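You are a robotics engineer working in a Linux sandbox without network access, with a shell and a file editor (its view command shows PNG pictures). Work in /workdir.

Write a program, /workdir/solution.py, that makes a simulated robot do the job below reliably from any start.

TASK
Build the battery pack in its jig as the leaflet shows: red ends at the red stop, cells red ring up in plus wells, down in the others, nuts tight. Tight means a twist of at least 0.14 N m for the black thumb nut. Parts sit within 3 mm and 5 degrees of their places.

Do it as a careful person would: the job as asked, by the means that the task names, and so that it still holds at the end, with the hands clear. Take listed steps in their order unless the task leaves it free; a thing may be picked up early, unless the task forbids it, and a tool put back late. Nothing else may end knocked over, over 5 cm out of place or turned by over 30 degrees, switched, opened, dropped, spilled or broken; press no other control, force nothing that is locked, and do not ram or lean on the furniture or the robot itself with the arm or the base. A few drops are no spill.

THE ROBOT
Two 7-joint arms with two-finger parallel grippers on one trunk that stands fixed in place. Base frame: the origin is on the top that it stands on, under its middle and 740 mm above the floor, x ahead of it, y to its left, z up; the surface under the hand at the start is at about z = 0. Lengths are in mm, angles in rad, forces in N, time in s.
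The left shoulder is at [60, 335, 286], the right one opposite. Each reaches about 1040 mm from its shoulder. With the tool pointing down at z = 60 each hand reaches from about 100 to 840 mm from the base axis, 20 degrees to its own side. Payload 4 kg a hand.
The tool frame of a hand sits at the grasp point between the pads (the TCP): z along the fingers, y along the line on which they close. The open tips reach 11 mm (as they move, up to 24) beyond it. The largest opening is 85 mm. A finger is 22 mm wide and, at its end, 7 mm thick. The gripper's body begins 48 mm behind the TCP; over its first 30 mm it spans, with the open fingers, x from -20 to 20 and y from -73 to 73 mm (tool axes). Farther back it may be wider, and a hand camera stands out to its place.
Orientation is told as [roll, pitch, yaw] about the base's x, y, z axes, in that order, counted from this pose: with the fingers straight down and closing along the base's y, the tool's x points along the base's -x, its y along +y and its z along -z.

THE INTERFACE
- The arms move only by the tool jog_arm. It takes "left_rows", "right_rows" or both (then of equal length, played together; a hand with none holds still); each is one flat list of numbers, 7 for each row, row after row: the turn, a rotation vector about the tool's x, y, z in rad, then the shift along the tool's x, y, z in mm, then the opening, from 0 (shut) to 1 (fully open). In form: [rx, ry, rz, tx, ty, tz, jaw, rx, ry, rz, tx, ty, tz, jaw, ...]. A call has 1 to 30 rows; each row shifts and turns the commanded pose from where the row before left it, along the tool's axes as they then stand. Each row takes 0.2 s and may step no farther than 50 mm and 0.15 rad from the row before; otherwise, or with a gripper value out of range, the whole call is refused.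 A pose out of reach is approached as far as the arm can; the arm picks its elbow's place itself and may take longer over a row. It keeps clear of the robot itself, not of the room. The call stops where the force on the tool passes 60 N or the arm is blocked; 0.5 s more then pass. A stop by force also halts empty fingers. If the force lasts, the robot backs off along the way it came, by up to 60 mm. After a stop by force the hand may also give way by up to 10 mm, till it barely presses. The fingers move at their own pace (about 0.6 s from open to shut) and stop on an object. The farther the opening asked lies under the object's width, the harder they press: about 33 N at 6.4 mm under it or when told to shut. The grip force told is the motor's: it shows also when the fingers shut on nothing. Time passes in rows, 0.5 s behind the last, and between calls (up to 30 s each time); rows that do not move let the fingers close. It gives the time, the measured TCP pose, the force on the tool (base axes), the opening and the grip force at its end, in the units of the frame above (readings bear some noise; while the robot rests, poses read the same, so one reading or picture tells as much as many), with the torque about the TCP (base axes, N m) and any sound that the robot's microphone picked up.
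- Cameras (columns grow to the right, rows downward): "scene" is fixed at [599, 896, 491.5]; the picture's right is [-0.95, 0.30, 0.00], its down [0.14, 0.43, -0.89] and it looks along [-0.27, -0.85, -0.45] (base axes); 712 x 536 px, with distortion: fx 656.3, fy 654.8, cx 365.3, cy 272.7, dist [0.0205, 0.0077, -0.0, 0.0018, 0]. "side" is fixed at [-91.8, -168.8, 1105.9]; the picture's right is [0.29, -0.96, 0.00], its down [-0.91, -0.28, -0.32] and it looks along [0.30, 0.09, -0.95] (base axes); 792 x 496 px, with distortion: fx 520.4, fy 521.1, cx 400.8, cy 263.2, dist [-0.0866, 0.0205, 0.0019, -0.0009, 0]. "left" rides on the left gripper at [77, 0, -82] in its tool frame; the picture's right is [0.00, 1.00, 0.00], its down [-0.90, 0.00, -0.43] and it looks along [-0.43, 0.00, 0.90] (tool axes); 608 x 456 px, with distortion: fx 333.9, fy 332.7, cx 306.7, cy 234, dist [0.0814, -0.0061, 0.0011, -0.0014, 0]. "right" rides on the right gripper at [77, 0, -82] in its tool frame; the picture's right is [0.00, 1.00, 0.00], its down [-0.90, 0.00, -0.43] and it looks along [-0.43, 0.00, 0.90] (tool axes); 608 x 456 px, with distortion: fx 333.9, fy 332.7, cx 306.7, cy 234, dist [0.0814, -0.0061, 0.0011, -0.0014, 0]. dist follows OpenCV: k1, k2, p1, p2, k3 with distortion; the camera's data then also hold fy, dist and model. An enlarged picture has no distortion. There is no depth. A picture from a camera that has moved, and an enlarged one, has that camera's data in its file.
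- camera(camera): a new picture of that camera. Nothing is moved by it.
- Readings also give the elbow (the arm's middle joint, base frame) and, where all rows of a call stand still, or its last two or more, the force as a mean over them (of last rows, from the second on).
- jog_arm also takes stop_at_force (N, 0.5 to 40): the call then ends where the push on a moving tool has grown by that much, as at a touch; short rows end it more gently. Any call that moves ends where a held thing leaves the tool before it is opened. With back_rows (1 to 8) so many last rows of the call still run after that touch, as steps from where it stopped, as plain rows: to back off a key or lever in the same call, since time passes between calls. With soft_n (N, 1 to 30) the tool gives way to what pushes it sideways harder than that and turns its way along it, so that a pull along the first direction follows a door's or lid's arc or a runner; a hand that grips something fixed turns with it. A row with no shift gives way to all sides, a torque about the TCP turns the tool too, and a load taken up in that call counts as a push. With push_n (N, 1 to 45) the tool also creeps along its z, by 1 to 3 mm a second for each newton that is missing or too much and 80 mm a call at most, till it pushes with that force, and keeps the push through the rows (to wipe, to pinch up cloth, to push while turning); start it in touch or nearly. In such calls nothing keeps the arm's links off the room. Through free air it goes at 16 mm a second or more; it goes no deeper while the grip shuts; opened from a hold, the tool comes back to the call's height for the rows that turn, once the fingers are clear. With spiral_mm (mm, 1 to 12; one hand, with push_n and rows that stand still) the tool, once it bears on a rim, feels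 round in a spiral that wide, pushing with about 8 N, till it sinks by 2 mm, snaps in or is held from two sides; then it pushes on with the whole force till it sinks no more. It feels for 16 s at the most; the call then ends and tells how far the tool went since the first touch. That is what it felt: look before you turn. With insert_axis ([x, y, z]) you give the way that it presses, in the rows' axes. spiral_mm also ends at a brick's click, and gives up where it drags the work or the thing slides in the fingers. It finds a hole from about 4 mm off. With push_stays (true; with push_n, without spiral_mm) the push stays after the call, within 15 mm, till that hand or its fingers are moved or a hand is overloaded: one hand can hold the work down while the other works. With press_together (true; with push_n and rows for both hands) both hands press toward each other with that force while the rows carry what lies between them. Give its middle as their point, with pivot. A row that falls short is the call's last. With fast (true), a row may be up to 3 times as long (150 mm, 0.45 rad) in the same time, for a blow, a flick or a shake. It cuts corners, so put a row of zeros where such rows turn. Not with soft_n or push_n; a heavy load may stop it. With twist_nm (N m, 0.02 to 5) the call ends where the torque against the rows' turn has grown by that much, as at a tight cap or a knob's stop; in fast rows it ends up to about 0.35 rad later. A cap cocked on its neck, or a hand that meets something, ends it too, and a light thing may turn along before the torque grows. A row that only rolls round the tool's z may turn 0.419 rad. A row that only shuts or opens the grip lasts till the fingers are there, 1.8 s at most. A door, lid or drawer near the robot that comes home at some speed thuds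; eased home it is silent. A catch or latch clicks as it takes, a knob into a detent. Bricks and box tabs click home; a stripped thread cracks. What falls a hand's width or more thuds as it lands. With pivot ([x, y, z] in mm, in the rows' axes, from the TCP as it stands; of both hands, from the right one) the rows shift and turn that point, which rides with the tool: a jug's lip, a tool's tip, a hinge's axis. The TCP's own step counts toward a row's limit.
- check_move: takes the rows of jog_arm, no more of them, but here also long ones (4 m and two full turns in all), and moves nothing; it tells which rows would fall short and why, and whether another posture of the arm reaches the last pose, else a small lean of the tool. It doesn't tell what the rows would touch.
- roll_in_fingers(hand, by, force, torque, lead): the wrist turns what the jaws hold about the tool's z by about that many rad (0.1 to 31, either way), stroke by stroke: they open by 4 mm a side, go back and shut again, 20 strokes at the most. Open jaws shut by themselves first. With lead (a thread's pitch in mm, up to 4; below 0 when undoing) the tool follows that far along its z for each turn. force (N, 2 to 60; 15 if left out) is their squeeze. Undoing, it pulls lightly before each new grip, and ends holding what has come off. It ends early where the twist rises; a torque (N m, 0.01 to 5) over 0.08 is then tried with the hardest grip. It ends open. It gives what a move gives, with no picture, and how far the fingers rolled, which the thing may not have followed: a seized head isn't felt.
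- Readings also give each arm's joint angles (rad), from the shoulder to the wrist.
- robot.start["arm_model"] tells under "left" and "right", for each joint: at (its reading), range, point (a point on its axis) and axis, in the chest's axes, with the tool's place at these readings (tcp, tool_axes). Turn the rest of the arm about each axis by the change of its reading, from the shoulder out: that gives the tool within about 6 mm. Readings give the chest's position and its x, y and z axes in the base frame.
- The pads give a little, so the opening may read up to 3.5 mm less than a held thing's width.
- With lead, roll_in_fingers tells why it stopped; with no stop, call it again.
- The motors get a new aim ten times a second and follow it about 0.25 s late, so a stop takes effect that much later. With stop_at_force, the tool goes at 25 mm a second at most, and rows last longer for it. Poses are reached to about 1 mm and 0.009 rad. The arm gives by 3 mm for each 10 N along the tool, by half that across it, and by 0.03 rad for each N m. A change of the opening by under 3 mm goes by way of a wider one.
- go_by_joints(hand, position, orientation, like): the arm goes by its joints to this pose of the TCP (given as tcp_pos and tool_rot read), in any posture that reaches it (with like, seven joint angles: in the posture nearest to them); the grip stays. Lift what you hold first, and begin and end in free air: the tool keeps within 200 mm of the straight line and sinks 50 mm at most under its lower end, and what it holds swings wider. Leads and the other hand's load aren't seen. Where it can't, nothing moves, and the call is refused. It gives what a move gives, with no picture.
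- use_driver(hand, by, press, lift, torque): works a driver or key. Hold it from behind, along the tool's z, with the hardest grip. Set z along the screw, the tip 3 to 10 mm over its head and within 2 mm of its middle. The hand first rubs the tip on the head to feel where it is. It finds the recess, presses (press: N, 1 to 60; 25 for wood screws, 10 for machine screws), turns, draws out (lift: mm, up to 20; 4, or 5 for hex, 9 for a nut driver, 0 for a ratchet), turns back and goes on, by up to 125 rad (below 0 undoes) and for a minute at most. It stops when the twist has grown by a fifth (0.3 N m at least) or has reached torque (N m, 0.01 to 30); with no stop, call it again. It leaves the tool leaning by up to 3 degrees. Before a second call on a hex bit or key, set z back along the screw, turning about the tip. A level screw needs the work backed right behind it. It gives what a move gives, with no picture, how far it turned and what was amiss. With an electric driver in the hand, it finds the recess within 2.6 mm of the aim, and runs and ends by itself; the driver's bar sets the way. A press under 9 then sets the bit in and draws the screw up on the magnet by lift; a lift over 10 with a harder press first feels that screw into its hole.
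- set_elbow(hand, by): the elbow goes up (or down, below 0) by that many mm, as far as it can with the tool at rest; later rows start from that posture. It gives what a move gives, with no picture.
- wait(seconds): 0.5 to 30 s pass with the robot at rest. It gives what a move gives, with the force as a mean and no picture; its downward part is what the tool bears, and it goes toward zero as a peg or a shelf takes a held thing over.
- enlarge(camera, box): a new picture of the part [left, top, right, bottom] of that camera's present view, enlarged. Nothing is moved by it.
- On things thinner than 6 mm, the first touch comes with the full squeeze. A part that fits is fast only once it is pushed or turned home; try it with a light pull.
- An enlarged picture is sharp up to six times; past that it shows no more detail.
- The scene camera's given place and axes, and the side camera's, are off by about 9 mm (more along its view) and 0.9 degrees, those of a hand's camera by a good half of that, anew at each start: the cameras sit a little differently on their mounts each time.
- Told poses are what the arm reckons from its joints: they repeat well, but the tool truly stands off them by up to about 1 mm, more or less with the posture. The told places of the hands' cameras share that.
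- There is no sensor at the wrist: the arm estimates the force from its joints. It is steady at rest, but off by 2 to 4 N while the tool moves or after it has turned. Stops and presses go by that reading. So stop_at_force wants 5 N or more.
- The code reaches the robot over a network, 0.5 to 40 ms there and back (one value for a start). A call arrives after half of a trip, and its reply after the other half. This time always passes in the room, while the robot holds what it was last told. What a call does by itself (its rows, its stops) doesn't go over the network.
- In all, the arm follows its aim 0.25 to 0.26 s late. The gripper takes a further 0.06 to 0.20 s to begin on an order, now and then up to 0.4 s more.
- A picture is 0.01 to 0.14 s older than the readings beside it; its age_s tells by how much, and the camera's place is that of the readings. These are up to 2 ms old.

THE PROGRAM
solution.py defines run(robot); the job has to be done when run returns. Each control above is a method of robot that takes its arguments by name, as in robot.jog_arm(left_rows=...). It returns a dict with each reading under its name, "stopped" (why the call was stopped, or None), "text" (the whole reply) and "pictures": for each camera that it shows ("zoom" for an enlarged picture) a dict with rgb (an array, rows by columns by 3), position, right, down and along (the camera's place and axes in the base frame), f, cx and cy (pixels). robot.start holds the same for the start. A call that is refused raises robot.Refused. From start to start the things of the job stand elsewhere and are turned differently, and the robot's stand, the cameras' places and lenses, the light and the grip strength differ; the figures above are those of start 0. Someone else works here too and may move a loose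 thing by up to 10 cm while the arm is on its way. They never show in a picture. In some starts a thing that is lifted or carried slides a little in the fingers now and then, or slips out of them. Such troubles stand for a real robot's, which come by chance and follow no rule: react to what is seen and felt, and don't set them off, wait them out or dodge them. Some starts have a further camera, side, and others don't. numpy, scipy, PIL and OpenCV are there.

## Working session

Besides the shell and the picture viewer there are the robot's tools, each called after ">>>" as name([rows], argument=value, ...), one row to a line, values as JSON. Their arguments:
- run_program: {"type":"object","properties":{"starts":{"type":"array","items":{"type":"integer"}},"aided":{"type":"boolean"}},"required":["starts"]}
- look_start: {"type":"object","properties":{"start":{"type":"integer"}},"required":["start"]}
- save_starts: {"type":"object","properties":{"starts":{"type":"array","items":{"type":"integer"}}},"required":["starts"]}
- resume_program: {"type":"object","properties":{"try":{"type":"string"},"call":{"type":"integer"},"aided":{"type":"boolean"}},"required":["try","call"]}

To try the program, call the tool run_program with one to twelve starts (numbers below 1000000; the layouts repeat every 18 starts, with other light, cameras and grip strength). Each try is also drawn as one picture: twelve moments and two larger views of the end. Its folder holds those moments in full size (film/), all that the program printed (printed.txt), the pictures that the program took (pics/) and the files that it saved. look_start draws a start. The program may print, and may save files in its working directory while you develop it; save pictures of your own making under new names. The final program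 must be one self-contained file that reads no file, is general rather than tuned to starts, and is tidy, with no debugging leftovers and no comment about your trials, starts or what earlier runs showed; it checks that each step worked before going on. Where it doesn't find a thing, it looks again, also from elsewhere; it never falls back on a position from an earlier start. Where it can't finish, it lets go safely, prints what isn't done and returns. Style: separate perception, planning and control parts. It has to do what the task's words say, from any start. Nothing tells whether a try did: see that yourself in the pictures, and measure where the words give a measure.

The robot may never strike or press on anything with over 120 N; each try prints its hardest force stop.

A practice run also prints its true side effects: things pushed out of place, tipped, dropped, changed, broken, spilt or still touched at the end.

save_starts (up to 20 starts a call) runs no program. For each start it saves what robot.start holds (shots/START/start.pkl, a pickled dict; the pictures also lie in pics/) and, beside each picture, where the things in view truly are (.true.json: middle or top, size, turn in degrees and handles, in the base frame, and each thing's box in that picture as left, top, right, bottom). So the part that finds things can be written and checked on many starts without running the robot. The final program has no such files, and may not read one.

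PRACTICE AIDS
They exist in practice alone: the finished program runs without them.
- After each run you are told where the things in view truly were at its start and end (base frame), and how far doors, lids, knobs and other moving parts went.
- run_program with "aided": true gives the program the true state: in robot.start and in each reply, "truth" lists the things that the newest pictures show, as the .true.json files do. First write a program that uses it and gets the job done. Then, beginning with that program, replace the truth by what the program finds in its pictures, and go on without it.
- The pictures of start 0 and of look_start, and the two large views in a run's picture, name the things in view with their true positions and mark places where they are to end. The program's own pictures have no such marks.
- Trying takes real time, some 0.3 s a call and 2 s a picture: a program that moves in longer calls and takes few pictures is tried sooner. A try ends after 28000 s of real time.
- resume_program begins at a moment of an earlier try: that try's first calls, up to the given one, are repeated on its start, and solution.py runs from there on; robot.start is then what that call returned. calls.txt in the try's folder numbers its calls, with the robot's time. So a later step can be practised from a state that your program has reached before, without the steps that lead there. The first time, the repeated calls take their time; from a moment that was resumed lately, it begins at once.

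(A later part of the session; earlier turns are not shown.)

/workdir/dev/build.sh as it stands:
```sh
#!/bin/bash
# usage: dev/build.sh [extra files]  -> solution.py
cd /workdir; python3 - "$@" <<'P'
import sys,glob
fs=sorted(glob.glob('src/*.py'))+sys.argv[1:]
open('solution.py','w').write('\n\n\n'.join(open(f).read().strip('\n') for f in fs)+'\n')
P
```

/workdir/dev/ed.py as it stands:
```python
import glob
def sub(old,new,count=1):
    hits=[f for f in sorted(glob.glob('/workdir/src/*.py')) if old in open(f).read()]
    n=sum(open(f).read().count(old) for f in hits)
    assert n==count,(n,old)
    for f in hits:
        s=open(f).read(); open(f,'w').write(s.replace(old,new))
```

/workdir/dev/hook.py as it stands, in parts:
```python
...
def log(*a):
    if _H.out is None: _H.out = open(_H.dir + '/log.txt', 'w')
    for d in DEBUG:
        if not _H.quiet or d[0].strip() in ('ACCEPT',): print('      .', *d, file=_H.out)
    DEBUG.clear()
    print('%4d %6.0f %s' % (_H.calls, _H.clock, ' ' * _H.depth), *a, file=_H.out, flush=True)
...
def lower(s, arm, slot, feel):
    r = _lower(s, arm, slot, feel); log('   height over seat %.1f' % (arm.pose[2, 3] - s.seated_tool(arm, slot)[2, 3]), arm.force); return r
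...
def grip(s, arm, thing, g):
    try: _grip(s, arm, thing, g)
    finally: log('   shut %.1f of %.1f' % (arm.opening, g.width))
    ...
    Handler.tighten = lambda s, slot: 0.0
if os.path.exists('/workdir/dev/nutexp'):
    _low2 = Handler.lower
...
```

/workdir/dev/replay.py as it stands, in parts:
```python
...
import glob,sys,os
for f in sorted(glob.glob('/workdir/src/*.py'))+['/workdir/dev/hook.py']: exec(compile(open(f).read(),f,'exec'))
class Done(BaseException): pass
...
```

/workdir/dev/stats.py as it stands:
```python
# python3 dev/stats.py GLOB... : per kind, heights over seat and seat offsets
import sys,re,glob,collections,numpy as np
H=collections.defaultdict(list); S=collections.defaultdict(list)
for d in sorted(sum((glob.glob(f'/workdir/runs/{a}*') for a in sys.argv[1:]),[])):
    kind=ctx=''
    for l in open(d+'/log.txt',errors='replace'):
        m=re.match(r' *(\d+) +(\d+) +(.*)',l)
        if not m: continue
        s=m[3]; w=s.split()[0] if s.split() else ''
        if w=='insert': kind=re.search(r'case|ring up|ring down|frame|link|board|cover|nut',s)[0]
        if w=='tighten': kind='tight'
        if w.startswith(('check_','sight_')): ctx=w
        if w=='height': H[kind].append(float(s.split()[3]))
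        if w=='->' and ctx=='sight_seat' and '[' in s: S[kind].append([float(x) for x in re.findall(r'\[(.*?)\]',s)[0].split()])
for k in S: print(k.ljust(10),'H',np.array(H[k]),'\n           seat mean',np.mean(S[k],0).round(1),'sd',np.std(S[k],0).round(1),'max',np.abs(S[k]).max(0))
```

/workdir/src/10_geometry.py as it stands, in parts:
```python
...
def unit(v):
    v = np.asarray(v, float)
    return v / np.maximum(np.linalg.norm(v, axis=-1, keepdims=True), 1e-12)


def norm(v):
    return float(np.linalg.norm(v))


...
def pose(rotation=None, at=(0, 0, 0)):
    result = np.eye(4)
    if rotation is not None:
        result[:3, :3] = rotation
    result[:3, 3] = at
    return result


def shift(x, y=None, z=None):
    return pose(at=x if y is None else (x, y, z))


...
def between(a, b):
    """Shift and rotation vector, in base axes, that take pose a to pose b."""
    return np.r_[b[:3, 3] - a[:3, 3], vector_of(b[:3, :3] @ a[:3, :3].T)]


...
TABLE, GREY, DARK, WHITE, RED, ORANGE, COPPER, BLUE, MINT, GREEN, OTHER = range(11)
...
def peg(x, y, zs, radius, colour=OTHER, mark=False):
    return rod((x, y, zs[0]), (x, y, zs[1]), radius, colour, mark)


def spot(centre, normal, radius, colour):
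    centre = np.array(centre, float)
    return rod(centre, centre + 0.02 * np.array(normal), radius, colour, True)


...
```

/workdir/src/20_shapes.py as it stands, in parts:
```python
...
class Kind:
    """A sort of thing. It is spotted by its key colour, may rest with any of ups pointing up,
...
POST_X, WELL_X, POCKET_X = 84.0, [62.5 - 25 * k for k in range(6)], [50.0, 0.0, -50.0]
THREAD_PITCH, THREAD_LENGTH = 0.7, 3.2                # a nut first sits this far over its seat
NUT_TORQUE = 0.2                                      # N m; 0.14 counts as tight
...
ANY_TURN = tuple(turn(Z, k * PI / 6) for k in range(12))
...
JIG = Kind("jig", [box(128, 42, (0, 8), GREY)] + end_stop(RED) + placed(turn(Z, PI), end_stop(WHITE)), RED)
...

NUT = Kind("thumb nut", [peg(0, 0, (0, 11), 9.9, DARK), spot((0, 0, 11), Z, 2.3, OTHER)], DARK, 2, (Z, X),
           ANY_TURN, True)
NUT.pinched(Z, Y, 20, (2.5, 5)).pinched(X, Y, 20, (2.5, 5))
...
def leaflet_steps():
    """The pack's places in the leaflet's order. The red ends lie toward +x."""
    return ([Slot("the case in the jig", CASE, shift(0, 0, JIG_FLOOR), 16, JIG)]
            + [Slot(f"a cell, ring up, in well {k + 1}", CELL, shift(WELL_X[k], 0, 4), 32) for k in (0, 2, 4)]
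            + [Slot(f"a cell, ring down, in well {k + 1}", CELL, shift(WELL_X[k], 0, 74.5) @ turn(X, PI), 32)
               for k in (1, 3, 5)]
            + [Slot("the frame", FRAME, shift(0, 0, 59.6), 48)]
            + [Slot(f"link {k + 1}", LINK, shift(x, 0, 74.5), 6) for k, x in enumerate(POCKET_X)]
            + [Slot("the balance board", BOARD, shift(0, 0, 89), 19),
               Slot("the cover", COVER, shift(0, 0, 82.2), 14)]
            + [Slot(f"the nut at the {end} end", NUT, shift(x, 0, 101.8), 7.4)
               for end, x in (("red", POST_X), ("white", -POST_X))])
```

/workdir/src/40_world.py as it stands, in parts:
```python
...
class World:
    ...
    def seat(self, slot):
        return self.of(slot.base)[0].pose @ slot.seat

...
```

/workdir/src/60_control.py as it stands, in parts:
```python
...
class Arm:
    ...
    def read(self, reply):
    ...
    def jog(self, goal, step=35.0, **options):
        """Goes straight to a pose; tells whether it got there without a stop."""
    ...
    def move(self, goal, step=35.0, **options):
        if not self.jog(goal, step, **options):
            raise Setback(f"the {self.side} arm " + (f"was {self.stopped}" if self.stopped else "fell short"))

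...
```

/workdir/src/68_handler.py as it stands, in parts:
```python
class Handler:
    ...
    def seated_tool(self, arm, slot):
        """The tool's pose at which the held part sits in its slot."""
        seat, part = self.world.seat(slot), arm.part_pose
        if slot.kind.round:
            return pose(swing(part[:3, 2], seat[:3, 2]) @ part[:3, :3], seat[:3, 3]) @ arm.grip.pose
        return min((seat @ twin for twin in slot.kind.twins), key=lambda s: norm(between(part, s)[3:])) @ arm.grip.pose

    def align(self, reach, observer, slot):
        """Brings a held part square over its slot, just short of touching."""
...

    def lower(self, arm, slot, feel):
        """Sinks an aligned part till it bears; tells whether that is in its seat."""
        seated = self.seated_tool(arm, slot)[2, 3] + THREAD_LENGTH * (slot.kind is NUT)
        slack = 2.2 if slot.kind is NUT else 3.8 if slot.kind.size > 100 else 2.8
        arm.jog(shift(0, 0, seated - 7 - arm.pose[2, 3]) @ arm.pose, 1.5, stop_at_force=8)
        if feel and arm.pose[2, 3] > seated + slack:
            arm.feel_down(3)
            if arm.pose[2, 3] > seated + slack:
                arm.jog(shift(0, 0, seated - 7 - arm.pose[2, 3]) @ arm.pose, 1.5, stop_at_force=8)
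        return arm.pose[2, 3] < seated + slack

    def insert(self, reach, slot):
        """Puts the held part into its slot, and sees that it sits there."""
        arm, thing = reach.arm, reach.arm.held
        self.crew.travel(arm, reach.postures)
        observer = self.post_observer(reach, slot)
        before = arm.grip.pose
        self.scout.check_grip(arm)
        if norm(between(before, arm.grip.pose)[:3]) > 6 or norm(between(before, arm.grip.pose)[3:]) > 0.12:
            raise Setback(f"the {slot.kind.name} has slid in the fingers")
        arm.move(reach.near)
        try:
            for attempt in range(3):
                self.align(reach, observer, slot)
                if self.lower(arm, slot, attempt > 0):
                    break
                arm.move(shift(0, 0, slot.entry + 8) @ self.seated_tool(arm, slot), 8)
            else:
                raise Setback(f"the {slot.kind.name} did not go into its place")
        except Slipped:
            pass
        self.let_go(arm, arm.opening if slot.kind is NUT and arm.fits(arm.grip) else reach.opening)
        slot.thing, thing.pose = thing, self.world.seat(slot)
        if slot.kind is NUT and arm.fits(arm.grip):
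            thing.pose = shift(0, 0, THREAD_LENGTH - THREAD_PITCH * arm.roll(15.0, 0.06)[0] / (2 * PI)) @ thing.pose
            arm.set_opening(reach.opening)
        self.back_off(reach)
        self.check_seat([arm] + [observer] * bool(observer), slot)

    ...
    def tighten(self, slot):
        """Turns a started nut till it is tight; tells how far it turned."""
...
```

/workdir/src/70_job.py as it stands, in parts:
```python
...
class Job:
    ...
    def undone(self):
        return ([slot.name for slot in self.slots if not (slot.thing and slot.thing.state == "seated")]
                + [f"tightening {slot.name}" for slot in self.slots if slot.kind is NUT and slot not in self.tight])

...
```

```bash
cd /workdir && python3 - <<'P'
exec(open('dev/ed.py').read())
sub('''NUT = Kind("thumb nut", [peg(0, 0, (0, 11), 9.9, DARK), spot((0, 0, 11), Z, 2.3, OTHER)], DARK, 2, (Z, X),
           ANY_TURN, True)''','''NUT = Kind("thumb nut", [peg(0, 0, (0.45, 10.55), 9.9, DARK), peg(0, 0, (0, 11), 9.45, DARK),
                         spot((0, 0, 11), Z, 2.3, OTHER)], DARK, 2, (Z, X), ANY_TURN, True)''')
sub("THREAD_PITCH, THREAD_LENGTH = 0.7, 3.2 ","THREAD_PITCH, THREAD_LENGTH = 0.7, 3.9 ")
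sub("shift(0, 0, 89), 19)","shift(0, 0, 88.3), 19.7)")
sub("shift(0, 0, 82.2), 14)","shift(0, 0, 81.5), 14.7)")
sub("shift(x, 0, 101.8), 7.4)","shift(x, 0, 101.2), 7.5)")
sub('''    def lower(self, arm, slot, feel):
        """Sinks an aligned part till it bears; tells whether that is in its seat."""
        seated = self.seated_tool(arm, slot)[2, 3] + THREAD_LENGTH * (slot.kind is NUT)
        slack = 2.2 if slot.kind is NUT else 3.8 if slot.kind.size > 100 else 2.8
        arm.jog(shift(0, 0, seated - 7 - arm.pose[2, 3]) @ arm.pose, 1.5, stop_at_force=8)
        if feel and arm.pose[2, 3] > seated + slack:
''','''    def lower(self, arm, slot, again):
        """Sinks an aligned part till it bears; tells whether that is in its seat.
        Only the jig is firm enough to feel round on: the pack would tip."""
        seated = self.seated_tool(arm, slot)[2, 3] + THREAD_LENGTH * (slot.kind is NUT)
        slack = 1.25 if slot.kind is NUT else 3.8 if slot.kind.size > 100 else 2.8
        arm.jog(shift(0, 0, seated - 7 - arm.pose[2, 3]) @ arm.pose, 1.5, stop_at_force=8)
        if again and slot.base is JIG and arm.pose[2, 3] > seated + slack:
''')
sub('''            for attempt in range(3):
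                self.align(reach, observer, slot)
                if self.lower(arm, slot, attempt > 0):
''','''            for attempt, nudge in enumerate((0, 0, 1.2, -1.2)):
                self.align(reach, observer, slot)
                if nudge:
                    arm.move(shift(nudge * unit(arm.pose[:3, 0] * [1, 1, 0])) @ arm.pose)
                if self.lower(arm, slot, attempt > 0):
''')
sub('''        if norm(between(before, arm.grip.pose)[:3]) > 6 or norm(between(before, arm.grip.pose)[3:]) > 0.12:''',
'''        if norm(between(before, arm.grip.pose)[:3]) > 8 or norm(between(before, arm.grip.pose)[3:]) > 0.13:''')
P
python3 - <<'P'
s=open('/workdir/dev/hook.py').read()
s=s[:s.index("if os.path.exists('/workdir/dev/nutexp')")]
s+='''if os.path.exists('/workdir/dev/torq'):
    _run = Job.run
    def run2(s):
        _run(s)
        if s.undone(): return
        _roll = Arm.roll
        def roll(a, by, t):
            for t in (0.1, 0.14, 0.2, 0.25, 0.3, 0.35, 0.4):
                r = _roll(a, 3.0, t); log('   EXP torque', t, r, a.reply['text'][:400].replace('\\n', ' ') if t in (0.1, 0.4) else '')
                if not r[1]: break
            return r[0], True
        Arm.roll = roll; s.handler.tighten(s.slots[-1])
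    Job.run = run2
'''
open('/workdir/dev/hook.py','w').write(s)
P
rm dev/quick; touch dev/torq; dev/build.sh dev/hook.py; export OMP_NUM_THREADS=1; cat dev/t_detect.py | head -30; (python3 dev/t_detect.py 1 6 16 > tmp/d1.txt 2>&1 & python3 dev/t_detect.py 8 9 15 > tmp/d2.txt 2>&1; wait); cat tmp/d1.txt tmp/d2.txt
```

```text
exec(open('dev/off.py').read())
ORDER=SEARCH_ORDER
def centre(t):
    k=t.kind.skin; return carry(t.pose,(k.min(0)+k.max(0))/2)
def compare(n,W):
    out=[]; left=list(W.things); worst=0
    for k,t in truth(n):
        c=[x for x in left if x.kind is k]; b=min(c,key=lambda x:norm(centre(x)-t['centre'])) if c else None
        if b is None or norm(centre(b)-t['centre'])>40: out.append(f"MISS {k.name} {t['centre']}"); continue
        left.remove(b); e=centre(b)-t['centre']; tilt=math.degrees(math.acos(np.clip(b.pose[2,2],-1,1)))
        dy=math.degrees(wrap(heading(b.pose)-math.radians(t['yaw'])))
        if k in(FRAME,COVER,LINK,PARTS_HOLDER,BIN,CELL_HOLDER): dy=(dy+90)%180-90
        if k is LEAFLET and norm(e)<18: continue
        if k is PARTS_HOLDER: e[2]=0
        if k in(BIN,CELL_HOLDER,PARTS_HOLDER): dy=(dy+45)%90-45
        if k.round: dy=0
        if norm(e)>(3 if k in PARTS else 6) or abs(dy)>3 or abs(tilt-t['tilt'])>(4 if k.size>100 else 8): out.append(f"{k.name} {np.round(e)} yaw{dy:.0f} tilt {tilt:.0f}/{t['tilt']}")
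    out+=[f"EXTRA {x.kind.name} {centre(x).round()}" for x in left if x.kind in PARTS]
    out+=[f"NO {k.name}" for k in ORDER if not W.of(k) and k not in PARTS]
    return out
if __name__=='__main__':
  for n in map(int,[a for a in sys.argv[1:] if a[0]!='-']):
    W,plan,arms,views,M=survey(n); t=time.process_time(); DEBUG.clear(); detect(W,views,ORDER)
    print(n,'%.0fs'%(time.process_time()-t),'; '.join(compare(n,W)),flush=True); pickle.dump([(t.kind.name,t.pose) for t in W.things],open(f'tmp/world{n}.pkl','wb'))
    if '-v' in sys.argv:
        for d in DEBUG: print('   ',*d)
    if '-p' in sys.argv:
        for v in views: v.blockers=Shape(v.robot)
        sheet([overlay(v,[Guess(t.kind.shape,t.pose,None) for t in W.things]) for v in views[:9]],3,'tmp/a.png')
1 42s cell link [-0. -1. -0.] yaw-4 tilt 0/0
6 43s cell [-3.  1.  2.] yaw0 tilt 4/0; cell link [ 1. -3.  5.] yaw-5 tilt 8/11
16 42s thumb nut [-1.  1.  4.] yaw0 tilt 16/31
8 39s 
9 45s cell link [-2. -2. -0.] yaw0 tilt 180/95
15 43s cell link [3. 1. 0.] yaw-0 tilt 0/95; cell link [0. 1. 3.] yaw-0 tilt 9/0
```

```bash
cd /workdir && ls && ls dev && wc -l src/* solution.py && cat dev/build.sh && ls runs | tail
```

```text
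dev
pics
runs
shots
solution.py
src
start0
tmp
all_detect.sh
all_dry.sh
base.py
brief.sh
build.sh
calib0.py
dry.py
dshow.py
ed.py
exp1.py
exp2.py
exp3.py
exp4.py
hook.py
kin.py
m_fing.py
m_jig.py
m_parts.py
mont.py
odd.py
off.py
ov.py
replay.py
rp.py
stats.py
summ.py
t_detect.py
tools.py
torq
v_crop.py
v_ortho.py
v_survey.py
   288 src/10_geometry.py
   243 src/20_shapes.py
   265 src/30_vision.py
   165 src/40_world.py
   345 src/45_detection.py
   558 src/50_planning.py
   162 src/60_control.py
   219 src/65_skills.py
   241 src/68_handler.py
   131 src/70_job.py
  2770 solution.py
  5387 total
#!/bin/bash
# usage: dev/build.sh [extra files]  -> solution.py
cd /workdir; python3 - "$@" <<'P'
import sys,glob
fs=sorted(glob.glob('src/*.py'))+sys.argv[1:]
open('solution.py','w').write('\n\n\n'.join(open(f).read().strip('\n') for f in fs)+'\n')
P
013_start16
013_start17
014_start0
014_start2
015_start0
015_start2
016_start19
016_start24
017_start27
017_start34
```

```bash
cd /workdir && cat src/70_job.py
```

```text
# =============================================================================
# The job
# =============================================================================

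class Job:
    PATIENCE = 14                    # setbacks in one step

    def __init__(self, robot):
        self.refused = robot.Refused
        self.crew = Crew(robot)
        self.world, self.plan = self.crew.world, self.crew.plan
        self.scout = Scout(self.crew)
        self.handler = Handler(self.crew, self.scout)
        self.slots, self.tight, self.purpose = leaflet_steps(), [], "slot"

    def undone(self):
        return ([slot.name for slot in self.slots if not (slot.thing and slot.thing.state == "seated")]
                + [f"tightening {slot.name}" for slot in self.slots if slot.kind is NUT and slot not in self.tight])

    def run(self):
        self.scout.survey()
        if self.world.missing([JIG]):
            print("The jig was not found.")
            return
        fewest, setbacks, moves = len(self.undone()), 0, 0
        while self.undone() and setbacks < self.PATIENCE and moves < 4 * self.PATIENCE:
            self.plan.whim = 0.5 * max(0, setbacks - 1) + 0.2 * max(0, moves - 14)
            moves += 1
            try:
                self.advance()
            except (Setback, self.refused) as setback:
                print(f"{self.undone()[0]}: {setback}")
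                setbacks += 1
                self.recover(setbacks)
            if len(self.undone()) < fewest:
                fewest, setbacks, moves, self.plan.tried = len(self.undone()), 0, 0, []

    def advance(self):
        """Makes the next move toward the first step that is not done."""
        slot = next((slot for slot in self.slots if not (slot.thing and slot.thing.state == "seated")), None)
        holder = next((arm for arm in self.crew.arms if arm.held), None)
        if holder:
            self.deliver(holder, slot)
        elif slot:
            self.fetch(slot)
        else:
            self.tighten_next()

    def fetch(self, slot):
        if self.world.missing() and (self.world.lost_at is not None or slot.kind is CASE or not self.world.loose(slot.kind)):
            self.scout.find(PARTS if self.world.lost_at is not None or slot.kind is CASE else [slot.kind])
        things, in_the_way = self.world.loose(slot.kind), self.plan.in_the_way(slot)
        if not things:
            self.world.phantoms.clear()
            raise Setback(f"no {slot.kind.name} is to be seen")
        if in_the_way and in_the_way[0].kind is not slot.kind or len(in_the_way) > 1:
            things, pick = in_the_way[:1], self.plan.pick_to_set_down(in_the_way[0])
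            self.purpose = "aside"
        else:
            things = in_the_way or things
            pick, self.purpose = self.plan.supply(things, slot), "slot"
        for neighbour in [] if pick else self.plan.neighbours(things):
            pick, self.purpose = self.plan.pick_to_set_down(neighbour), "aside"
            if pick:
                break
        if not pick:
            self.scout.look_at(things[0])
            raise Setback(f"no hand can take the {things[0].kind.name}")
        self.plan.tried.append(pick.reach)
        self.handler.pick(pick)

    def deliver(self, arm, slot):
        kind = arm.held.kind
        if self.purpose == "slot" and slot and slot.kind is kind:
            if reach := self.plan.put(arm, arm.grip, slot):
                self.plan.tried.append(reach)
                return self.handler.insert(reach, slot)
            if kind not in (LINK, NUT) and (handover := self.plan.handover(arm, arm.grip, slot)):
                self.plan.tried += [handover.give, handover.take]
                return self.handler.hand_over(handover)
        if reach := self.plan.set_down(arm, kind, arm.grip):
            self.plan.tried.append(reach)
            return self.handler.set_down(reach)
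        raise Setback(f"there is nowhere to put the {kind.name}")

    def tighten_next(self):
        """The board rocks on the links, so a nut that has turned may have changed the other one's hold."""
        nuts = [slot for slot in self.slots if slot.kind is NUT]
        slot = next(slot for slot in reversed(nuts) if slot not in self.tight)
        turned = self.handler.tighten(slot)
        self.tight = self.tight * (turned < 0.6) + [slot]

    def recover(self, setbacks):
        """Takes stock after a setback, and gets the hands clear."""
        for arm in self.crew.arms:
            if arm.held and not arm.fits(arm.grip):
                self.world.things.remove(arm.held)
                self.world.lost_at, arm.held = arm.pose[:3, 3] * [1, 1, 0], None
        self.tight = [slot for slot in self.tight if slot.thing]
        if setbacks % 4 == 0:
            self.purpose = "aside"
        try:
            for arm in self.crew.arms:
                self.crew.rise(arm)
            if setbacks % 3 == 0:
                self.crew.go_home()
        except (Setback, self.refused):
            self.recover(1) if any(arm.held and not arm.fits(arm.grip) for arm in self.crew.arms) else None

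    def finish(self):
        """Puts down what is still held, and takes the hands clear."""
        self.plan.whim = 0.0
        for _ in range(3):
            try:
                for arm in self.crew.arms:
                    if arm.held and (reach := self.plan.set_down(arm, arm.held.kind, arm.grip)):
                        self.handler.set_down(reach)
                self.crew.go_home()
                return
            except (Setback, self.refused):
                self.recover(1)


def run(robot):
    job = Job(robot)
    try:
        job.run()
    finally:
        job.finish()
        undone = job.undone()
        print("Not done: " + "; ".join(undone) if undone else "The pack is built and both nuts are tight.")
```

```bash
cd /workdir && cat dev/hook.py && cat src/68_handler.py
```

```text
# ---- development hook: logging, recording, checkpoints ----
import pickle, os, time, io, traceback, warnings
exec(open('/workdir/dev/tools.py').read())
_G = globals()
_NAMED = {id(v): k for k, v in list(_G.items()) if isinstance(v, Kind) or isinstance(v, type) and v.__module__ == Kind.__module__}
class _H: calls = 0; clock = 0; depth = 0; out = None; fits = []; shots = 0; job = None; truth = {}; dir = '.'; quiet=False
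def log(*a):
    if _H.out is None: _H.out = open(_H.dir + '/log.txt', 'w')
    for d in DEBUG:
        if not _H.quiet or d[0].strip() in ('ACCEPT',): print('      .', *d, file=_H.out)
    DEBUG.clear()
    print('%4d %6.0f %s' % (_H.calls, _H.clock, ' ' * _H.depth), *a, file=_H.out, flush=True)
def fmt(step): return str(np.round(np.asarray(step) * [1, 1, 1, 1e3, 1e3, 1e3], 1))
def rel(a, b): return between(np.eye(4), inv(a) @ b)
def _pack(reply):
    r = dict(reply); r['pictures'] = {k: dict(p, rgb=cv2.imencode('.png', np.asarray(p['rgb']))[1]) for k, p in reply.get('pictures', {}).items()}
    return r
def _unpack(r):
    r = dict(r); r['pictures'] = {k: dict(p, rgb=cv2.imdecode(p['rgb'], 1)) for k, p in r['pictures'].items()}
    return r
class Proxy:
    def __init__(s, robot):
        s.r, s.start, s.Refused = robot, robot.start, robot.Refused
        s.f = open('calls.pkl', 'wb'); pickle.dump((_H.calls, 'start', {}, _pack(robot.start)), s.f)
    def __getattr__(s, name):
        def call(**k):
            _H.calls += 1
            try: reply = getattr(s.r, name)(**k)
            except s.Refused as e:
                pickle.dump((_H.calls, name, k, str(e)), s.f); s.f.flush(); log('REFUSED', name, str(e)[:300]); raise
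            pickle.dump((_H.calls, name, k, _pack(reply)), s.f); s.f.flush()
            _note(name, k, reply)
            return reply
        return call
def _note(name, k, reply):
    _H.clock = reply.get('clock', _H.clock)
    if 'truth' in reply and name == 'enlarge': _H.truth = reply['truth']
    if reply.get('stopped') or any('out of reach' in key for key in reply) or name == 'roll_in_fingers' or 'sound' in reply.get('text', '').lower():
        log('  !', name, reply.get('stopped'), {q: v for q, v in reply.items() if 'reach' in q or 'roll' in q or 'sound' in q.lower() or 'felt' in q or 'sank' in q})
class _P(pickle.Pickler):
    def persistent_id(s, o):
        if isinstance(o, Proxy) or o is getattr(_H.job, 'refused', _H): return 'robot' if isinstance(o, Proxy) else 'refused'
        return _NAMED.get(id(o))
def restore(path, robot):
    class U(pickle.Unpickler):
        def persistent_load(s, k): return robot if k == 'robot' else robot.Refused if k == 'refused' else _G[k]
    return U(open(path, 'rb')).load()
def _d(o):
    if isinstance(o, Thing): return f'{o.kind.name}@{o.middle.round(1)}^{math.degrees(math.acos(np.clip(o.pose[2,2],-1,1))):.0f}'
    if isinstance(o, Arm): return o.side
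    if isinstance(o, Slot): return o.name
    if isinstance(o, Kind): return o.name
    if isinstance(o, Pick): return f'{_d(o.thing)} {_d(o.reach)}'
    if isinstance(o, Reach): return f'{o.arm.side}{o.tool[:3,3].round()}/{math.degrees(lean_of(o.tool)):.0f} op{o.opening:.0f}'
    if isinstance(o, Handover): return _d(o.give)
    if isinstance(o, (list, tuple)): return ','.join(map(_d, o))
    if isinstance(o, np.ndarray): return fmt(rel(np.eye(4), o)) if o.shape == (4, 4) else str(o.round(1)) if o.size < 4 else ''
    return str(o) if isinstance(o, (int, float, bool, type(None))) else ''
_fit = fit
def fit(guesses, views, span):
    before = [g.pose for g in guesses]; cams = [v.pose for v in views]
    r = _fit(guesses, views, span)
    _H.fits = _H.fits[-5:] + [(list(guesses), [copy.copy(v) for v in views], before, cams)]
    return r
def _wrap(cls, name, shot=False):
    f = getattr(cls, name)
    def g(s, *a, **k):
        log(name, *map(_d, a)); _H.depth += 1; _H.fits = []; t = time.process_time(); r = None
        try:
            r = f(s, *a, **k); return r
        finally:
            if shot and _H.fits:
                gs, vs, before, cams = _H.fits[-1]; _H.shots += 1
                sheet([overlay(v, gs) for v in vs], len(vs), f'{_H.dir}/o{_H.calls:04d}_{name}.jpg')
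                log('  fit', *[f'sup {q.support:.2f}/{q.count} {fmt(between(b, q.pose))}' for q, b in zip(gs, before)], 'cam', fmt(between(cams[-1], vs[-1].pose)))
            t = time.process_time() - t
            if _d(r) not in ('None', '') or t > 8 and cls is not Handler: log('  ->', _d(r), '%.0fs' % t if t > 3 else '')
            elif name in ('check_target', 'check_again'): log('  ->', _d(a[1]))
            _H.depth -= 1
    setattr(cls, name, g)
for n in ('pick', 'hand_over', 'set_down', 'insert', 'lower', 'tighten', 'check_seat', 'post_observer'): _wrap(Handler, n)
for n in ('survey', 'find', 'look_at'): _wrap(Scout, n)
for n in ('check_target', 'check_again', 'check_grip', 'sight_handover', 'sight_slot', 'sight_seat', 'sight_nut'): _wrap(Scout, n, True)
_lower = Handler.lower
def lower(s, arm, slot, feel):
    r = _lower(s, arm, slot, feel); log('   height over seat %.1f' % (arm.pose[2, 3] - s.seated_tool(arm, slot)[2, 3]), arm.force); return r
Handler.lower = lower
_grip = Handler.grip
def grip(s, arm, thing, g):
    try: _grip(s, arm, thing, g)
    finally: log('   shut %.1f of %.1f' % (arm.opening, g.width))
Handler.grip = grip
_advance, _recover = Job.advance, Job.recover
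def advance(s):
    _H.job = s
    _P(open(f'{_H.dir}/ck{_H.calls:04d}.pkl', 'wb')).dump(s)
    if not getattr(_H, 'listed', 0):
        _H.listed = 1; log('WORLD', *map(_d, s.world.things)); log('mounts', *[fmt(rel(np.eye(4), a.mount)) for a in s.crew.arms])
    if os.path.exists('/workdir/dev/halt'): raise KeyboardInterrupt
    _advance(s)
def recover(s, *a):
    e = sys.exc_info()[1]; log('SETBACK', e, '|', ' < '.join(f.name for f in traceback.extract_tb(e.__traceback__)[::-1] if f.name not in ('g', 'advance', 'run')) if e else '')
    _recover(s, *a)
Job.advance, Job.recover = advance, recover
def go(robot, ck=None):
    if ck:
        job = restore(ck, robot); job.scout.survey = lambda: None
        _H.job = job
        def once(): del job.scout.survey
        job.scout.survey = once
    else: job = Job(robot)
    try: job.run()
    except Exception: log(traceback.format_exc()); raise
    finally:
        job.finish(); log('END', job.undone(), 'cpu %.0f' % time.process_time()); print('UNDONE', job.undone(), 'clock', _H.clock)
def run(robot):
    ck = open('/workdir/dev/resume').read().strip() if os.path.exists('/workdir/dev/resume') else None
    if ck: _H.calls = int(ck[-8:-4])
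    go(Proxy(robot), ck)
if os.path.exists('/workdir/dev/quick'):
    Arm.roll = lambda s, by, t: (0.0, True)
    Handler.tighten = lambda s, slot: 0.0
if os.path.exists('/workdir/dev/torq'):
    _run = Job.run
    def run2(s):
        _run(s)
        if s.undone(): return
        _roll = Arm.roll
        def roll(a, by, t):
            for t in (0.1, 0.14, 0.2, 0.25, 0.3, 0.35, 0.4):
                r = _roll(a, 3.0, t); log('   EXP torque', t, r, a.reply['text'][:400].replace('\n', ' ') if t in (0.1, 0.4) else '')
                if not r[1]: break
            return r[0], True
        Arm.roll = roll; s.handler.tighten(s.slots[-1])
    Job.run = run2
class Handler:
    """Picks parts up, passes them on and puts them in."""

    def __init__(self, crew, scout):
        self.crew, self.scout, self.world, self.plan = crew, scout, crew.world, crew.plan

    def pick(self, pick):
        thing, arm = pick.thing, pick.reach.arm
        arm.set_opening(FULL_OPENING)
        self.crew.travel(arm, pick.reach.postures)
        first = self.scout.check_target(arm, thing)
        tool, reach = self.renewed(pick)
        if not reach and self.plan.scenery().distance(
                carry(above(tool, NEAR, pick.slanted), hand_probes(round(arm.opening))[0])).min() < 4:
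            raise Setback(f"the {thing.kind.name} has to be taken in another way")
        arm.move(above(tool, NEAR, pick.slanted))
        self.scout.check_again(arm, thing, first)
        _, reach = self.renewed(pick)
        if not reach:
            raise Setback(f"the {thing.kind.name} has to be taken in another way")
        arm.set_opening(reach.opening)
        arm.move(above(reach.tool, 24, pick.slanted))
        arm.jog(reach.tool, 4, stop_at_force=10)
        miss = inv(reach.tool) @ arm.pose
        if norm(miss[:3, 3]) > 4:
            raise Setback(f"the fingers met something on the way to the {thing.kind.name}")
        self.grip(arm, thing, Grip(pick.twin @ pick.grip.pose @ shift(miss[:3, 3] * [1, 0, 1]), pick.grip.width))
        arm.move(above(arm.pose, 25, pick.slanted), 6, stop_at_force=25)
        arm.move(reach.near)
        arm.move(reach.hover)
        self.scout.check_grip(arm)

    def renewed(self, pick):
        """The tool's pose for a pick with its thing where it now is, and the reach to it if there is room."""
        thing, old = pick.thing, pick.reach
        twins = [turn(Z, angle) for angle in np.arange(180) * PI / 90] if thing.kind.round else thing.kind.twins
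        pick.twin = min(twins, key=lambda twin: norm(between(old.tool, thing.pose @ twin @ pick.grip.pose)[3:]))
        tool = thing.pose @ pick.twin @ pick.grip.pose
        change = between(old.tool, tool)
        if norm(change[:3]) > 20 or norm(change[3:]) > 0.4:
            raise Setback(f"the {thing.kind.name} lies otherwise than it seemed")
        return tool, self.plan.grasp(old.arm, pick, moved(old.hover, change))

    def grip(self, arm, thing, grip):
        """Shuts the fingers on a thing."""
        opening = arm.opening
        arm.set_opening(0)
        if not arm.fits(grip):
            arm.set_opening(opening)
            raise Setback(f"the fingers did not shut on the {thing.kind.name}")
        arm.held, arm.grip, thing.state = thing, grip, "held"

    def let_go(self, arm, opening):
        thing, arm.held = arm.held, None
        thing.pose, thing.state = arm.part_pose, "loose"
        arm.set_opening(opening)
        return thing

    def hand_over(self, handover):
        giver, reach = handover.give.arm, handover.take
        taker, thing = reach.arm, giver.held
        self.crew.travel(giver, handover.give.postures[0])
        taker.set_opening(FULL_OPENING)
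        self.crew.travel(taker, reach.postures, True)
        before = giver.grip.pose
        self.scout.check_grip(giver)
        slide = between(before, giver.grip.pose)
        if norm(slide[:3]) > 5 or norm(slide[3:]) > 0.15:
            raise Setback(f"the {thing.kind.name} has slid in the fingers")
        tool = self.scout.sight_handover(giver, taker) @ handover.grip.pose
        try:
            taker.move(tool @ shift(-38 * Z))
            taker.set_opening(reach.opening)
            taker.move(tool, 4, stop_at_force=10)
            self.grip(taker, thing, handover.grip)
        except Setback:
            taker.jog(reach.hover, 10)
            raise
        giver.held = None
        try:
            giver.set_opening(handover.give.opening)
        finally:
            giver.jog(giver.pose @ shift(-70 * Z), 15)
        giver.set_opening(FULL_OPENING)

    def set_down(self, reach):
        arm = reach.arm
        self.crew.travel(arm, reach.postures)
        self.scout.check_around(arm, reach.tool[:3, 3])
        if self.plan.clearance(arm, reach.postures, reach.opening, self.plan.scenery(), arm.load(), -8.0).min() < 0:
            raise Setback("the spot on the table is taken")
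        arm.move(reach.near)
        arm.move(shift(0, 0, 12) @ reach.tool)
        arm.jog(shift(0, 0, -4) @ reach.tool, 1.5, stop_at_force=7)
        thing = self.let_go(arm, reach.opening)
        flat = self.world.laid_flat(thing, thing.pose)
        thing.pose = thing.kind.unspun(thing.pose if flat is None else flat)
        self.back_off(reach)
        self.scout.check_around(arm, thing.middle)

    def back_off(self, reach):
        arm = reach.arm
        arm.jog(above(arm.pose, 24), 8)
        for way in (reach.near, reach.hover):
            if way[2, 3] > arm.pose[2, 3]:
                arm.jog(pose(arm.pose[:3, :3], way[:3, 3]))
        arm.set_opening(FULL_OPENING)

    def post_observer(self, reach, slot):
        """Brings the other hand's camera to where it sees the slot from the side; None if there is no such place."""
        arm = reach.arm
        observer, low = self.plan.other(arm), shift(0, 0, slot.entry + 6) @ reach.tool
        skin = slot.kind.skin[::max(1, len(slot.kind.skin) // 40)]
        targets = carry(low @ inv(arm.grip.pose), skin)
        hands = [solid for tool in (low, reach.tool) for solid in placed(tool, hand_solids(arm.opening + 8))]
        extra = arm.solids() + hands + arm.chain.solids(reach.postures[0], arm.opening)[-3:]
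        unsure = unit(targets.mean(0) - carry(low, CAMERA[:3, 3])) if slot.kind is NUT else reach.tool[:3, 0]
        found = self.plan.viewpoint([observer], targets, (300, 360, 430), 1.0, across=[unsure], extra=extra, need=0.3)
        if found:
            observer.set_opening(FULL_OPENING)
            self.crew.travel(observer, found[1], True)
        return found and observer

    def seated_tool(self, arm, slot):
        """The tool's pose at which the held part sits in its slot."""
        seat, part = self.world.seat(slot), arm.part_pose
        if slot.kind.round:
            return pose(swing(part[:3, 2], seat[:3, 2]) @ part[:3, :3], seat[:3, 3]) @ arm.grip.pose
        return min((seat @ twin for twin in slot.kind.twins), key=lambda s: norm(between(part, s)[3:])) @ arm.grip.pose

    def align(self, reach, observer, slot):
        """Brings a held part square over its slot, just short of touching."""
        arm = reach.arm
        for look in range(4):
            self.scout.sight_slot(arm, observer, slot)
            tool = self.seated_tool(arm, slot)
            if norm(between(reach.tool, tool)[:3]) > 12 or norm(between(reach.tool, tool)[3:]) > 0.2:
                raise Setback(f"the {slot.kind.name} has slid in the fingers")
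            misses = carry(tool, arm.load()) - carry(arm.pose, arm.load())
            if look and np.abs(misses[:, :2]).max() < 0.45:
                return
            arm.move(shift(0, 0, slot.entry + 4) @ tool, 12, stop_at_force=10)
            if look and np.abs(misses[:, :2]).max() < 1.0:
                return

    def lower(self, arm, slot, again):
        """Sinks an aligned part till it bears; tells whether that is in its seat.
        Only the jig is firm enough to feel round on: the pack would tip."""
        seated = self.seated_tool(arm, slot)[2, 3] + THREAD_LENGTH * (slot.kind is NUT)
        slack = 1.25 if slot.kind is NUT else 3.8 if slot.kind.size > 100 else 2.8
        arm.jog(shift(0, 0, seated - 7 - arm.pose[2, 3]) @ arm.pose, 1.5, stop_at_force=8)
        if again and slot.base is JIG and arm.pose[2, 3] > seated + slack:
            arm.feel_down(3)
            if arm.pose[2, 3] > seated + slack:
                arm.jog(shift(0, 0, seated - 7 - arm.pose[2, 3]) @ arm.pose, 1.5, stop_at_force=8)
        return arm.pose[2, 3] < seated + slack

    def insert(self, reach, slot):
        """Puts the held part into its slot, and sees that it sits there."""
        arm, thing = reach.arm, reach.arm.held
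        self.crew.travel(arm, reach.postures)
        observer = self.post_observer(reach, slot)
        before = arm.grip.pose
        self.scout.check_grip(arm)
        if norm(between(before, arm.grip.pose)[:3]) > 8 or norm(between(before, arm.grip.pose)[3:]) > 0.13:
            raise Setback(f"the {slot.kind.name} has slid in the fingers")
        arm.move(reach.near)
        try:
            for attempt, nudge in enumerate((0, 0, 1.2, -1.2)):
                self.align(reach, observer, slot)
                if nudge:
                    arm.move(shift(nudge * unit(arm.pose[:3, 0] * [1, 1, 0])) @ arm.pose)
                if self.lower(arm, slot, attempt > 0):
                    break
                arm.move(shift(0, 0, slot.entry + 8) @ self.seated_tool(arm, slot), 8)
            else:
                raise Setback(f"the {slot.kind.name} did not go into its place")
        except Slipped:
            pass
        self.let_go(arm, arm.opening if slot.kind is NUT and arm.fits(arm.grip) else reach.opening)
        slot.thing, thing.pose = thing, self.world.seat(slot)
        if slot.kind is NUT and arm.fits(arm.grip):
            thing.pose = shift(0, 0, THREAD_LENGTH - THREAD_PITCH * arm.roll(15.0, 0.06)[0] / (2 * PI)) @ thing.pose
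            arm.set_opening(reach.opening)
        self.back_off(reach)
        self.check_seat([arm] + [observer] * bool(observer), slot)

    def check_seat(self, arms, slot):
        """Notes a part as seated if it is seen so; else it counts as lost, after a second look from elsewhere."""
        thing = slot.thing
        for second_look in (False, True):
            if second_look:
                sights = [unit(thing.middle - carry(arms[0].pose, CAMERA[:3, 3]))]
                found = self.plan.viewpoint(arms[:1], thing.skin[thing.skin[:, 2] > thing.skin[:, 2].max() - 3],
                                            (190, 240, 300), 0.5, sights, without=[thing])
                if found:
                    self.crew.travel(*found)
            offset = self.scout.sight_seat(arms, slot)
            if offset is not None and slot.holds(offset):
                thing.state = "seated"
                return
        slot.thing = None
        if offset is None:
            self.world.things.remove(thing)
            self.world.lost_at = thing.middle
        else:
            thing.state, thing.pose = "loose", self.world.seat(slot) @ offset
        raise Setback(f"the {slot.kind.name} does not sit in its place")

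    def tighten(self, slot):
        """Turns a started nut till it is tight; tells how far it turned."""
        nut = slot.thing
        grip = min((g for g in NUT.grips if lean_of(g.pose) < 0.01), key=lambda g: g.cost)
        reaches = [reach for arm in self.crew.arms if (reach := self.plan.put(arm, grip, slot, [nut]))]
        if not reaches:
            raise Setback("no hand reaches the nut")
        reach = min(reaches, key=lambda r: np.abs(r.postures[-1] - r.arm.joints).sum())
        arm = reach.arm
        arm.set_opening(FULL_OPENING)
        self.crew.travel(arm, reach.postures)
        self.check_seat([arm], slot)
        self.crew.travel(arm, reach.postures)
        arm.move(reach.near)
        tool = pose(reach.tool[:3, :3], self.scout.sight_nut(arm, nut) + grip.pose[:3, 3])
        arm.set_opening(grip.width + 10)
        arm.move(shift(0, 0, 14) @ tool)
        arm.jog(tool, 3, stop_at_force=10)
        if arm.pose[2, 3] > tool[2, 3] + 3:
            raise Setback("the fingers met something on the way to the nut")
        turned, tight = 0.0, False
        while not tight and turned < 45:
            rolled, tight = arm.roll(30.0, NUT_TORQUE)
            turned += max(rolled, 5.0 * (not tight))
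        nut.pose = self.world.seat(slot)
        arm.set_opening(grip.width + 10)
        self.back_off(reach)
        self.check_seat([arm], slot)
        if not tight:
            nut.state, slot.thing = "loose", None
            raise Setback("the nut turns without getting tight")
        return turned
```

>>> run_program(starts=[21,22])

```text
start 21: the program ran to its end; ended at 1787 s after 1019 calls; force stops 0; side effects: none; picture: runs/018_start21/film.png
truly, at the start (base frame, mm): cell case middle [518.0, -243.0, 59.0], turned -145.0 degrees; white cell frame middle [431.0, -40.0, 13.0], turned 56.0 degrees; green balance board middle [325.0, -202.0, 23.0], turned 85.0 degrees; blue pack cover middle [183.0, -227.0, 15.0], turned -5.0 degrees; red-ringed cell middle [312.0, 434.0, 41.0], turned 177.0 degrees; red-ringed cell middle [446.0, 345.0, 41.0], turned -138.0 degrees; red-ringed cell middle [298.0, 250.0, 15.0], turned -141.0 degrees; red-ringed cell middle [493.0, 467.0, 41.0], turned -124.0 degrees; red-ringed cell middle [551.0, 349.0, 10.0], turned 91.0 degrees; red-ringed cell middle [462.0, 210.0, 35.0], turned -163.0 degrees; orange cell link middle [596.0, 459.0, 7.0], turned -120.0 degrees; orange cell link middle [128.0, 404.0, 7.0], turned 165.0 degrees; orange cell link middle [113.0, 127.0, 7.0], turned 135.0 degrees; black thumb nut middle [170.0, 333.0, 6.0], turned -32.0 degrees; black thumb nut middle [201.0, 218.0, 6.0], turned 14.0 degrees; pack parts holder middle [359.0, -205.0, 9.0], turned -95.0 degrees
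truly, at the end (base frame, mm): cell case middle [360.0, 90.0, 62.0], turned -90.0 degrees; white cell frame middle [360.0, 90.0, 77.0], turned 90.0 degrees; green balance board middle [360.0, 90.0, 101.0], turned -90.0 degrees; blue pack cover middle [360.0, 90.0, 100.0], turned 90.0 degrees; red-ringed cell middle [360.0, 102.0, 47.0], turned -47.0 degrees; red-ringed cell middle [360.0, 27.0, 47.0], turned 118.0 degrees; red-ringed cell middle [360.0, 53.0, 47.0], turned -168.0 degrees; red-ringed cell middle [360.0, 127.0, 47.0], turned 147.0 degrees; red-ringed cell middle [360.0, 152.0, 47.0], turned 146.0 degrees; red-ringed cell middle [360.0, 77.0, 47.0], turned 167.0 degrees; orange cell link middle [360.0, 90.0, 89.0], turned 90.0 degrees; orange cell link middle [360.0, 140.0, 89.0], turned 89.0 degrees; orange cell link middle [360.0, 40.0, 89.0], turned 90.0 degrees; black thumb nut middle [360.0, 174.0, 114.0], turned -117.0 degrees; black thumb nut middle [360.0, 6.0, 116.0], turned -74.0 degrees
a cell, ring down, in well 6: the right arm was stopped in row 9 (right hand): the force on the tool changed by as much as was asked (hand on the other arm); the commanded pose now lies on the row's line, as far along as the tool got
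a cell, ring down, in well 6: the right arm was stopped in row 9 (right hand): the force on the tool changed by as much as was asked (hand on the other arm); the commanded pose now lies on the row's line, as far along as the tool got
a cell, ring down, in well 6: the right arm was stopped in row 9 (right hand): the force on the tool changed by as much as was asked (hand on the other arm); the commanded pose now lies on the row's line, as far along as the tool got
a cell, ring down, in well 6: the right arm was stopped in row 10 (right hand): the force on the tool changed by as much as was asked (hand on the other arm); the commanded pose now lies on the row's line, as far along as the tool got
UNDONE [] clock 1787.5

start 22: the program ran to its end; ended at 1654 s after 899 calls; force stops 0; side effects: none; picture: runs/018_start22/film.png
truly, at the start (base frame, mm): cell case middle [497.0, -141.0, 58.0], turned -20.0 degrees; white cell frame middle [485.0, 118.0, 9.0], turned -72.0 degrees; green balance board middle [285.0, -129.0, 23.0], turned 92.0 degrees; blue pack cover middle [101.0, 146.0, 10.0], turned -108.0 degrees; red-ringed cell middle [283.0, 524.0, 41.0], turned -112.0 degrees; red-ringed cell middle [309.0, 457.0, 41.0], turned 78.0 degrees; red-ringed cell middle [352.0, 433.0, 41.0], turned -157.0 degrees; red-ringed cell middle [459.0, 618.0, 11.0], turned 1.0 degrees; red-ringed cell middle [465.0, 470.0, 41.0], turned -90.0 degrees; red-ringed cell middle [436.0, 317.0, 11.0], turned -178.0 degrees; orange cell link middle [169.0, 361.0, 7.0], turned 170.0 degrees; orange cell link middle [598.0, 482.0, 7.0], turned 175.0 degrees; orange cell link middle [486.0, 263.0, 7.0], turned 98.0 degrees; black thumb nut middle [138.0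, 545.0, 6.0], turned -27.0 degrees; black thumb nut middle [280.0, 302.0, 6.0], turned -148.0 degrees; cell holder middle [360.0, 470.0, 11.0], turned -90.0 degrees
truly, at the end (base frame, mm): cell case middle [360.0, 190.0, 62.0], turned 90.0 degrees; white cell frame middle [360.0, 190.0, 77.0], turned -90.0 degrees; green balance board middle [360.0, 190.0, 101.0], turned 90.0 degrees; blue pack cover middle [361.0, 190.0, 100.0], turned -90.0 degrees; red-ringed cell middle [360.0, 153.0, 47.0], turned 161.0 degrees; red-ringed cell middle [360.0, 128.0, 47.0], turned -43.0 degrees; red-ringed cell middle [360.0, 203.0, 47.0], turned 143.0 degrees; red-ringed cell middle [360.0, 178.0, 47.0], turned 98.0 degrees; red-ringed cell middle [361.0, 253.0, 47.0], turned -155.0 degrees; red-ringed cell middle [361.0, 228.0, 47.0], turned 124.0 degrees; orange cell link middle [360.0, 191.0, 89.0], turned -90.0 degrees; orange cell link middle [360.0, 140.0, 89.0], turned 89.0 degrees; orange cell link middle [360.0, 240.0, 89.0], turned 90.0 degrees; black thumb nut middle [360.0, 106.0, 115.0], turned -16.0 degrees; black thumb nut middle [360.0, 274.0, 115.0], turned -14.0 degrees
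link 2: the cell link has to be taken in another way
UNDONE [] clock 1654.0
```

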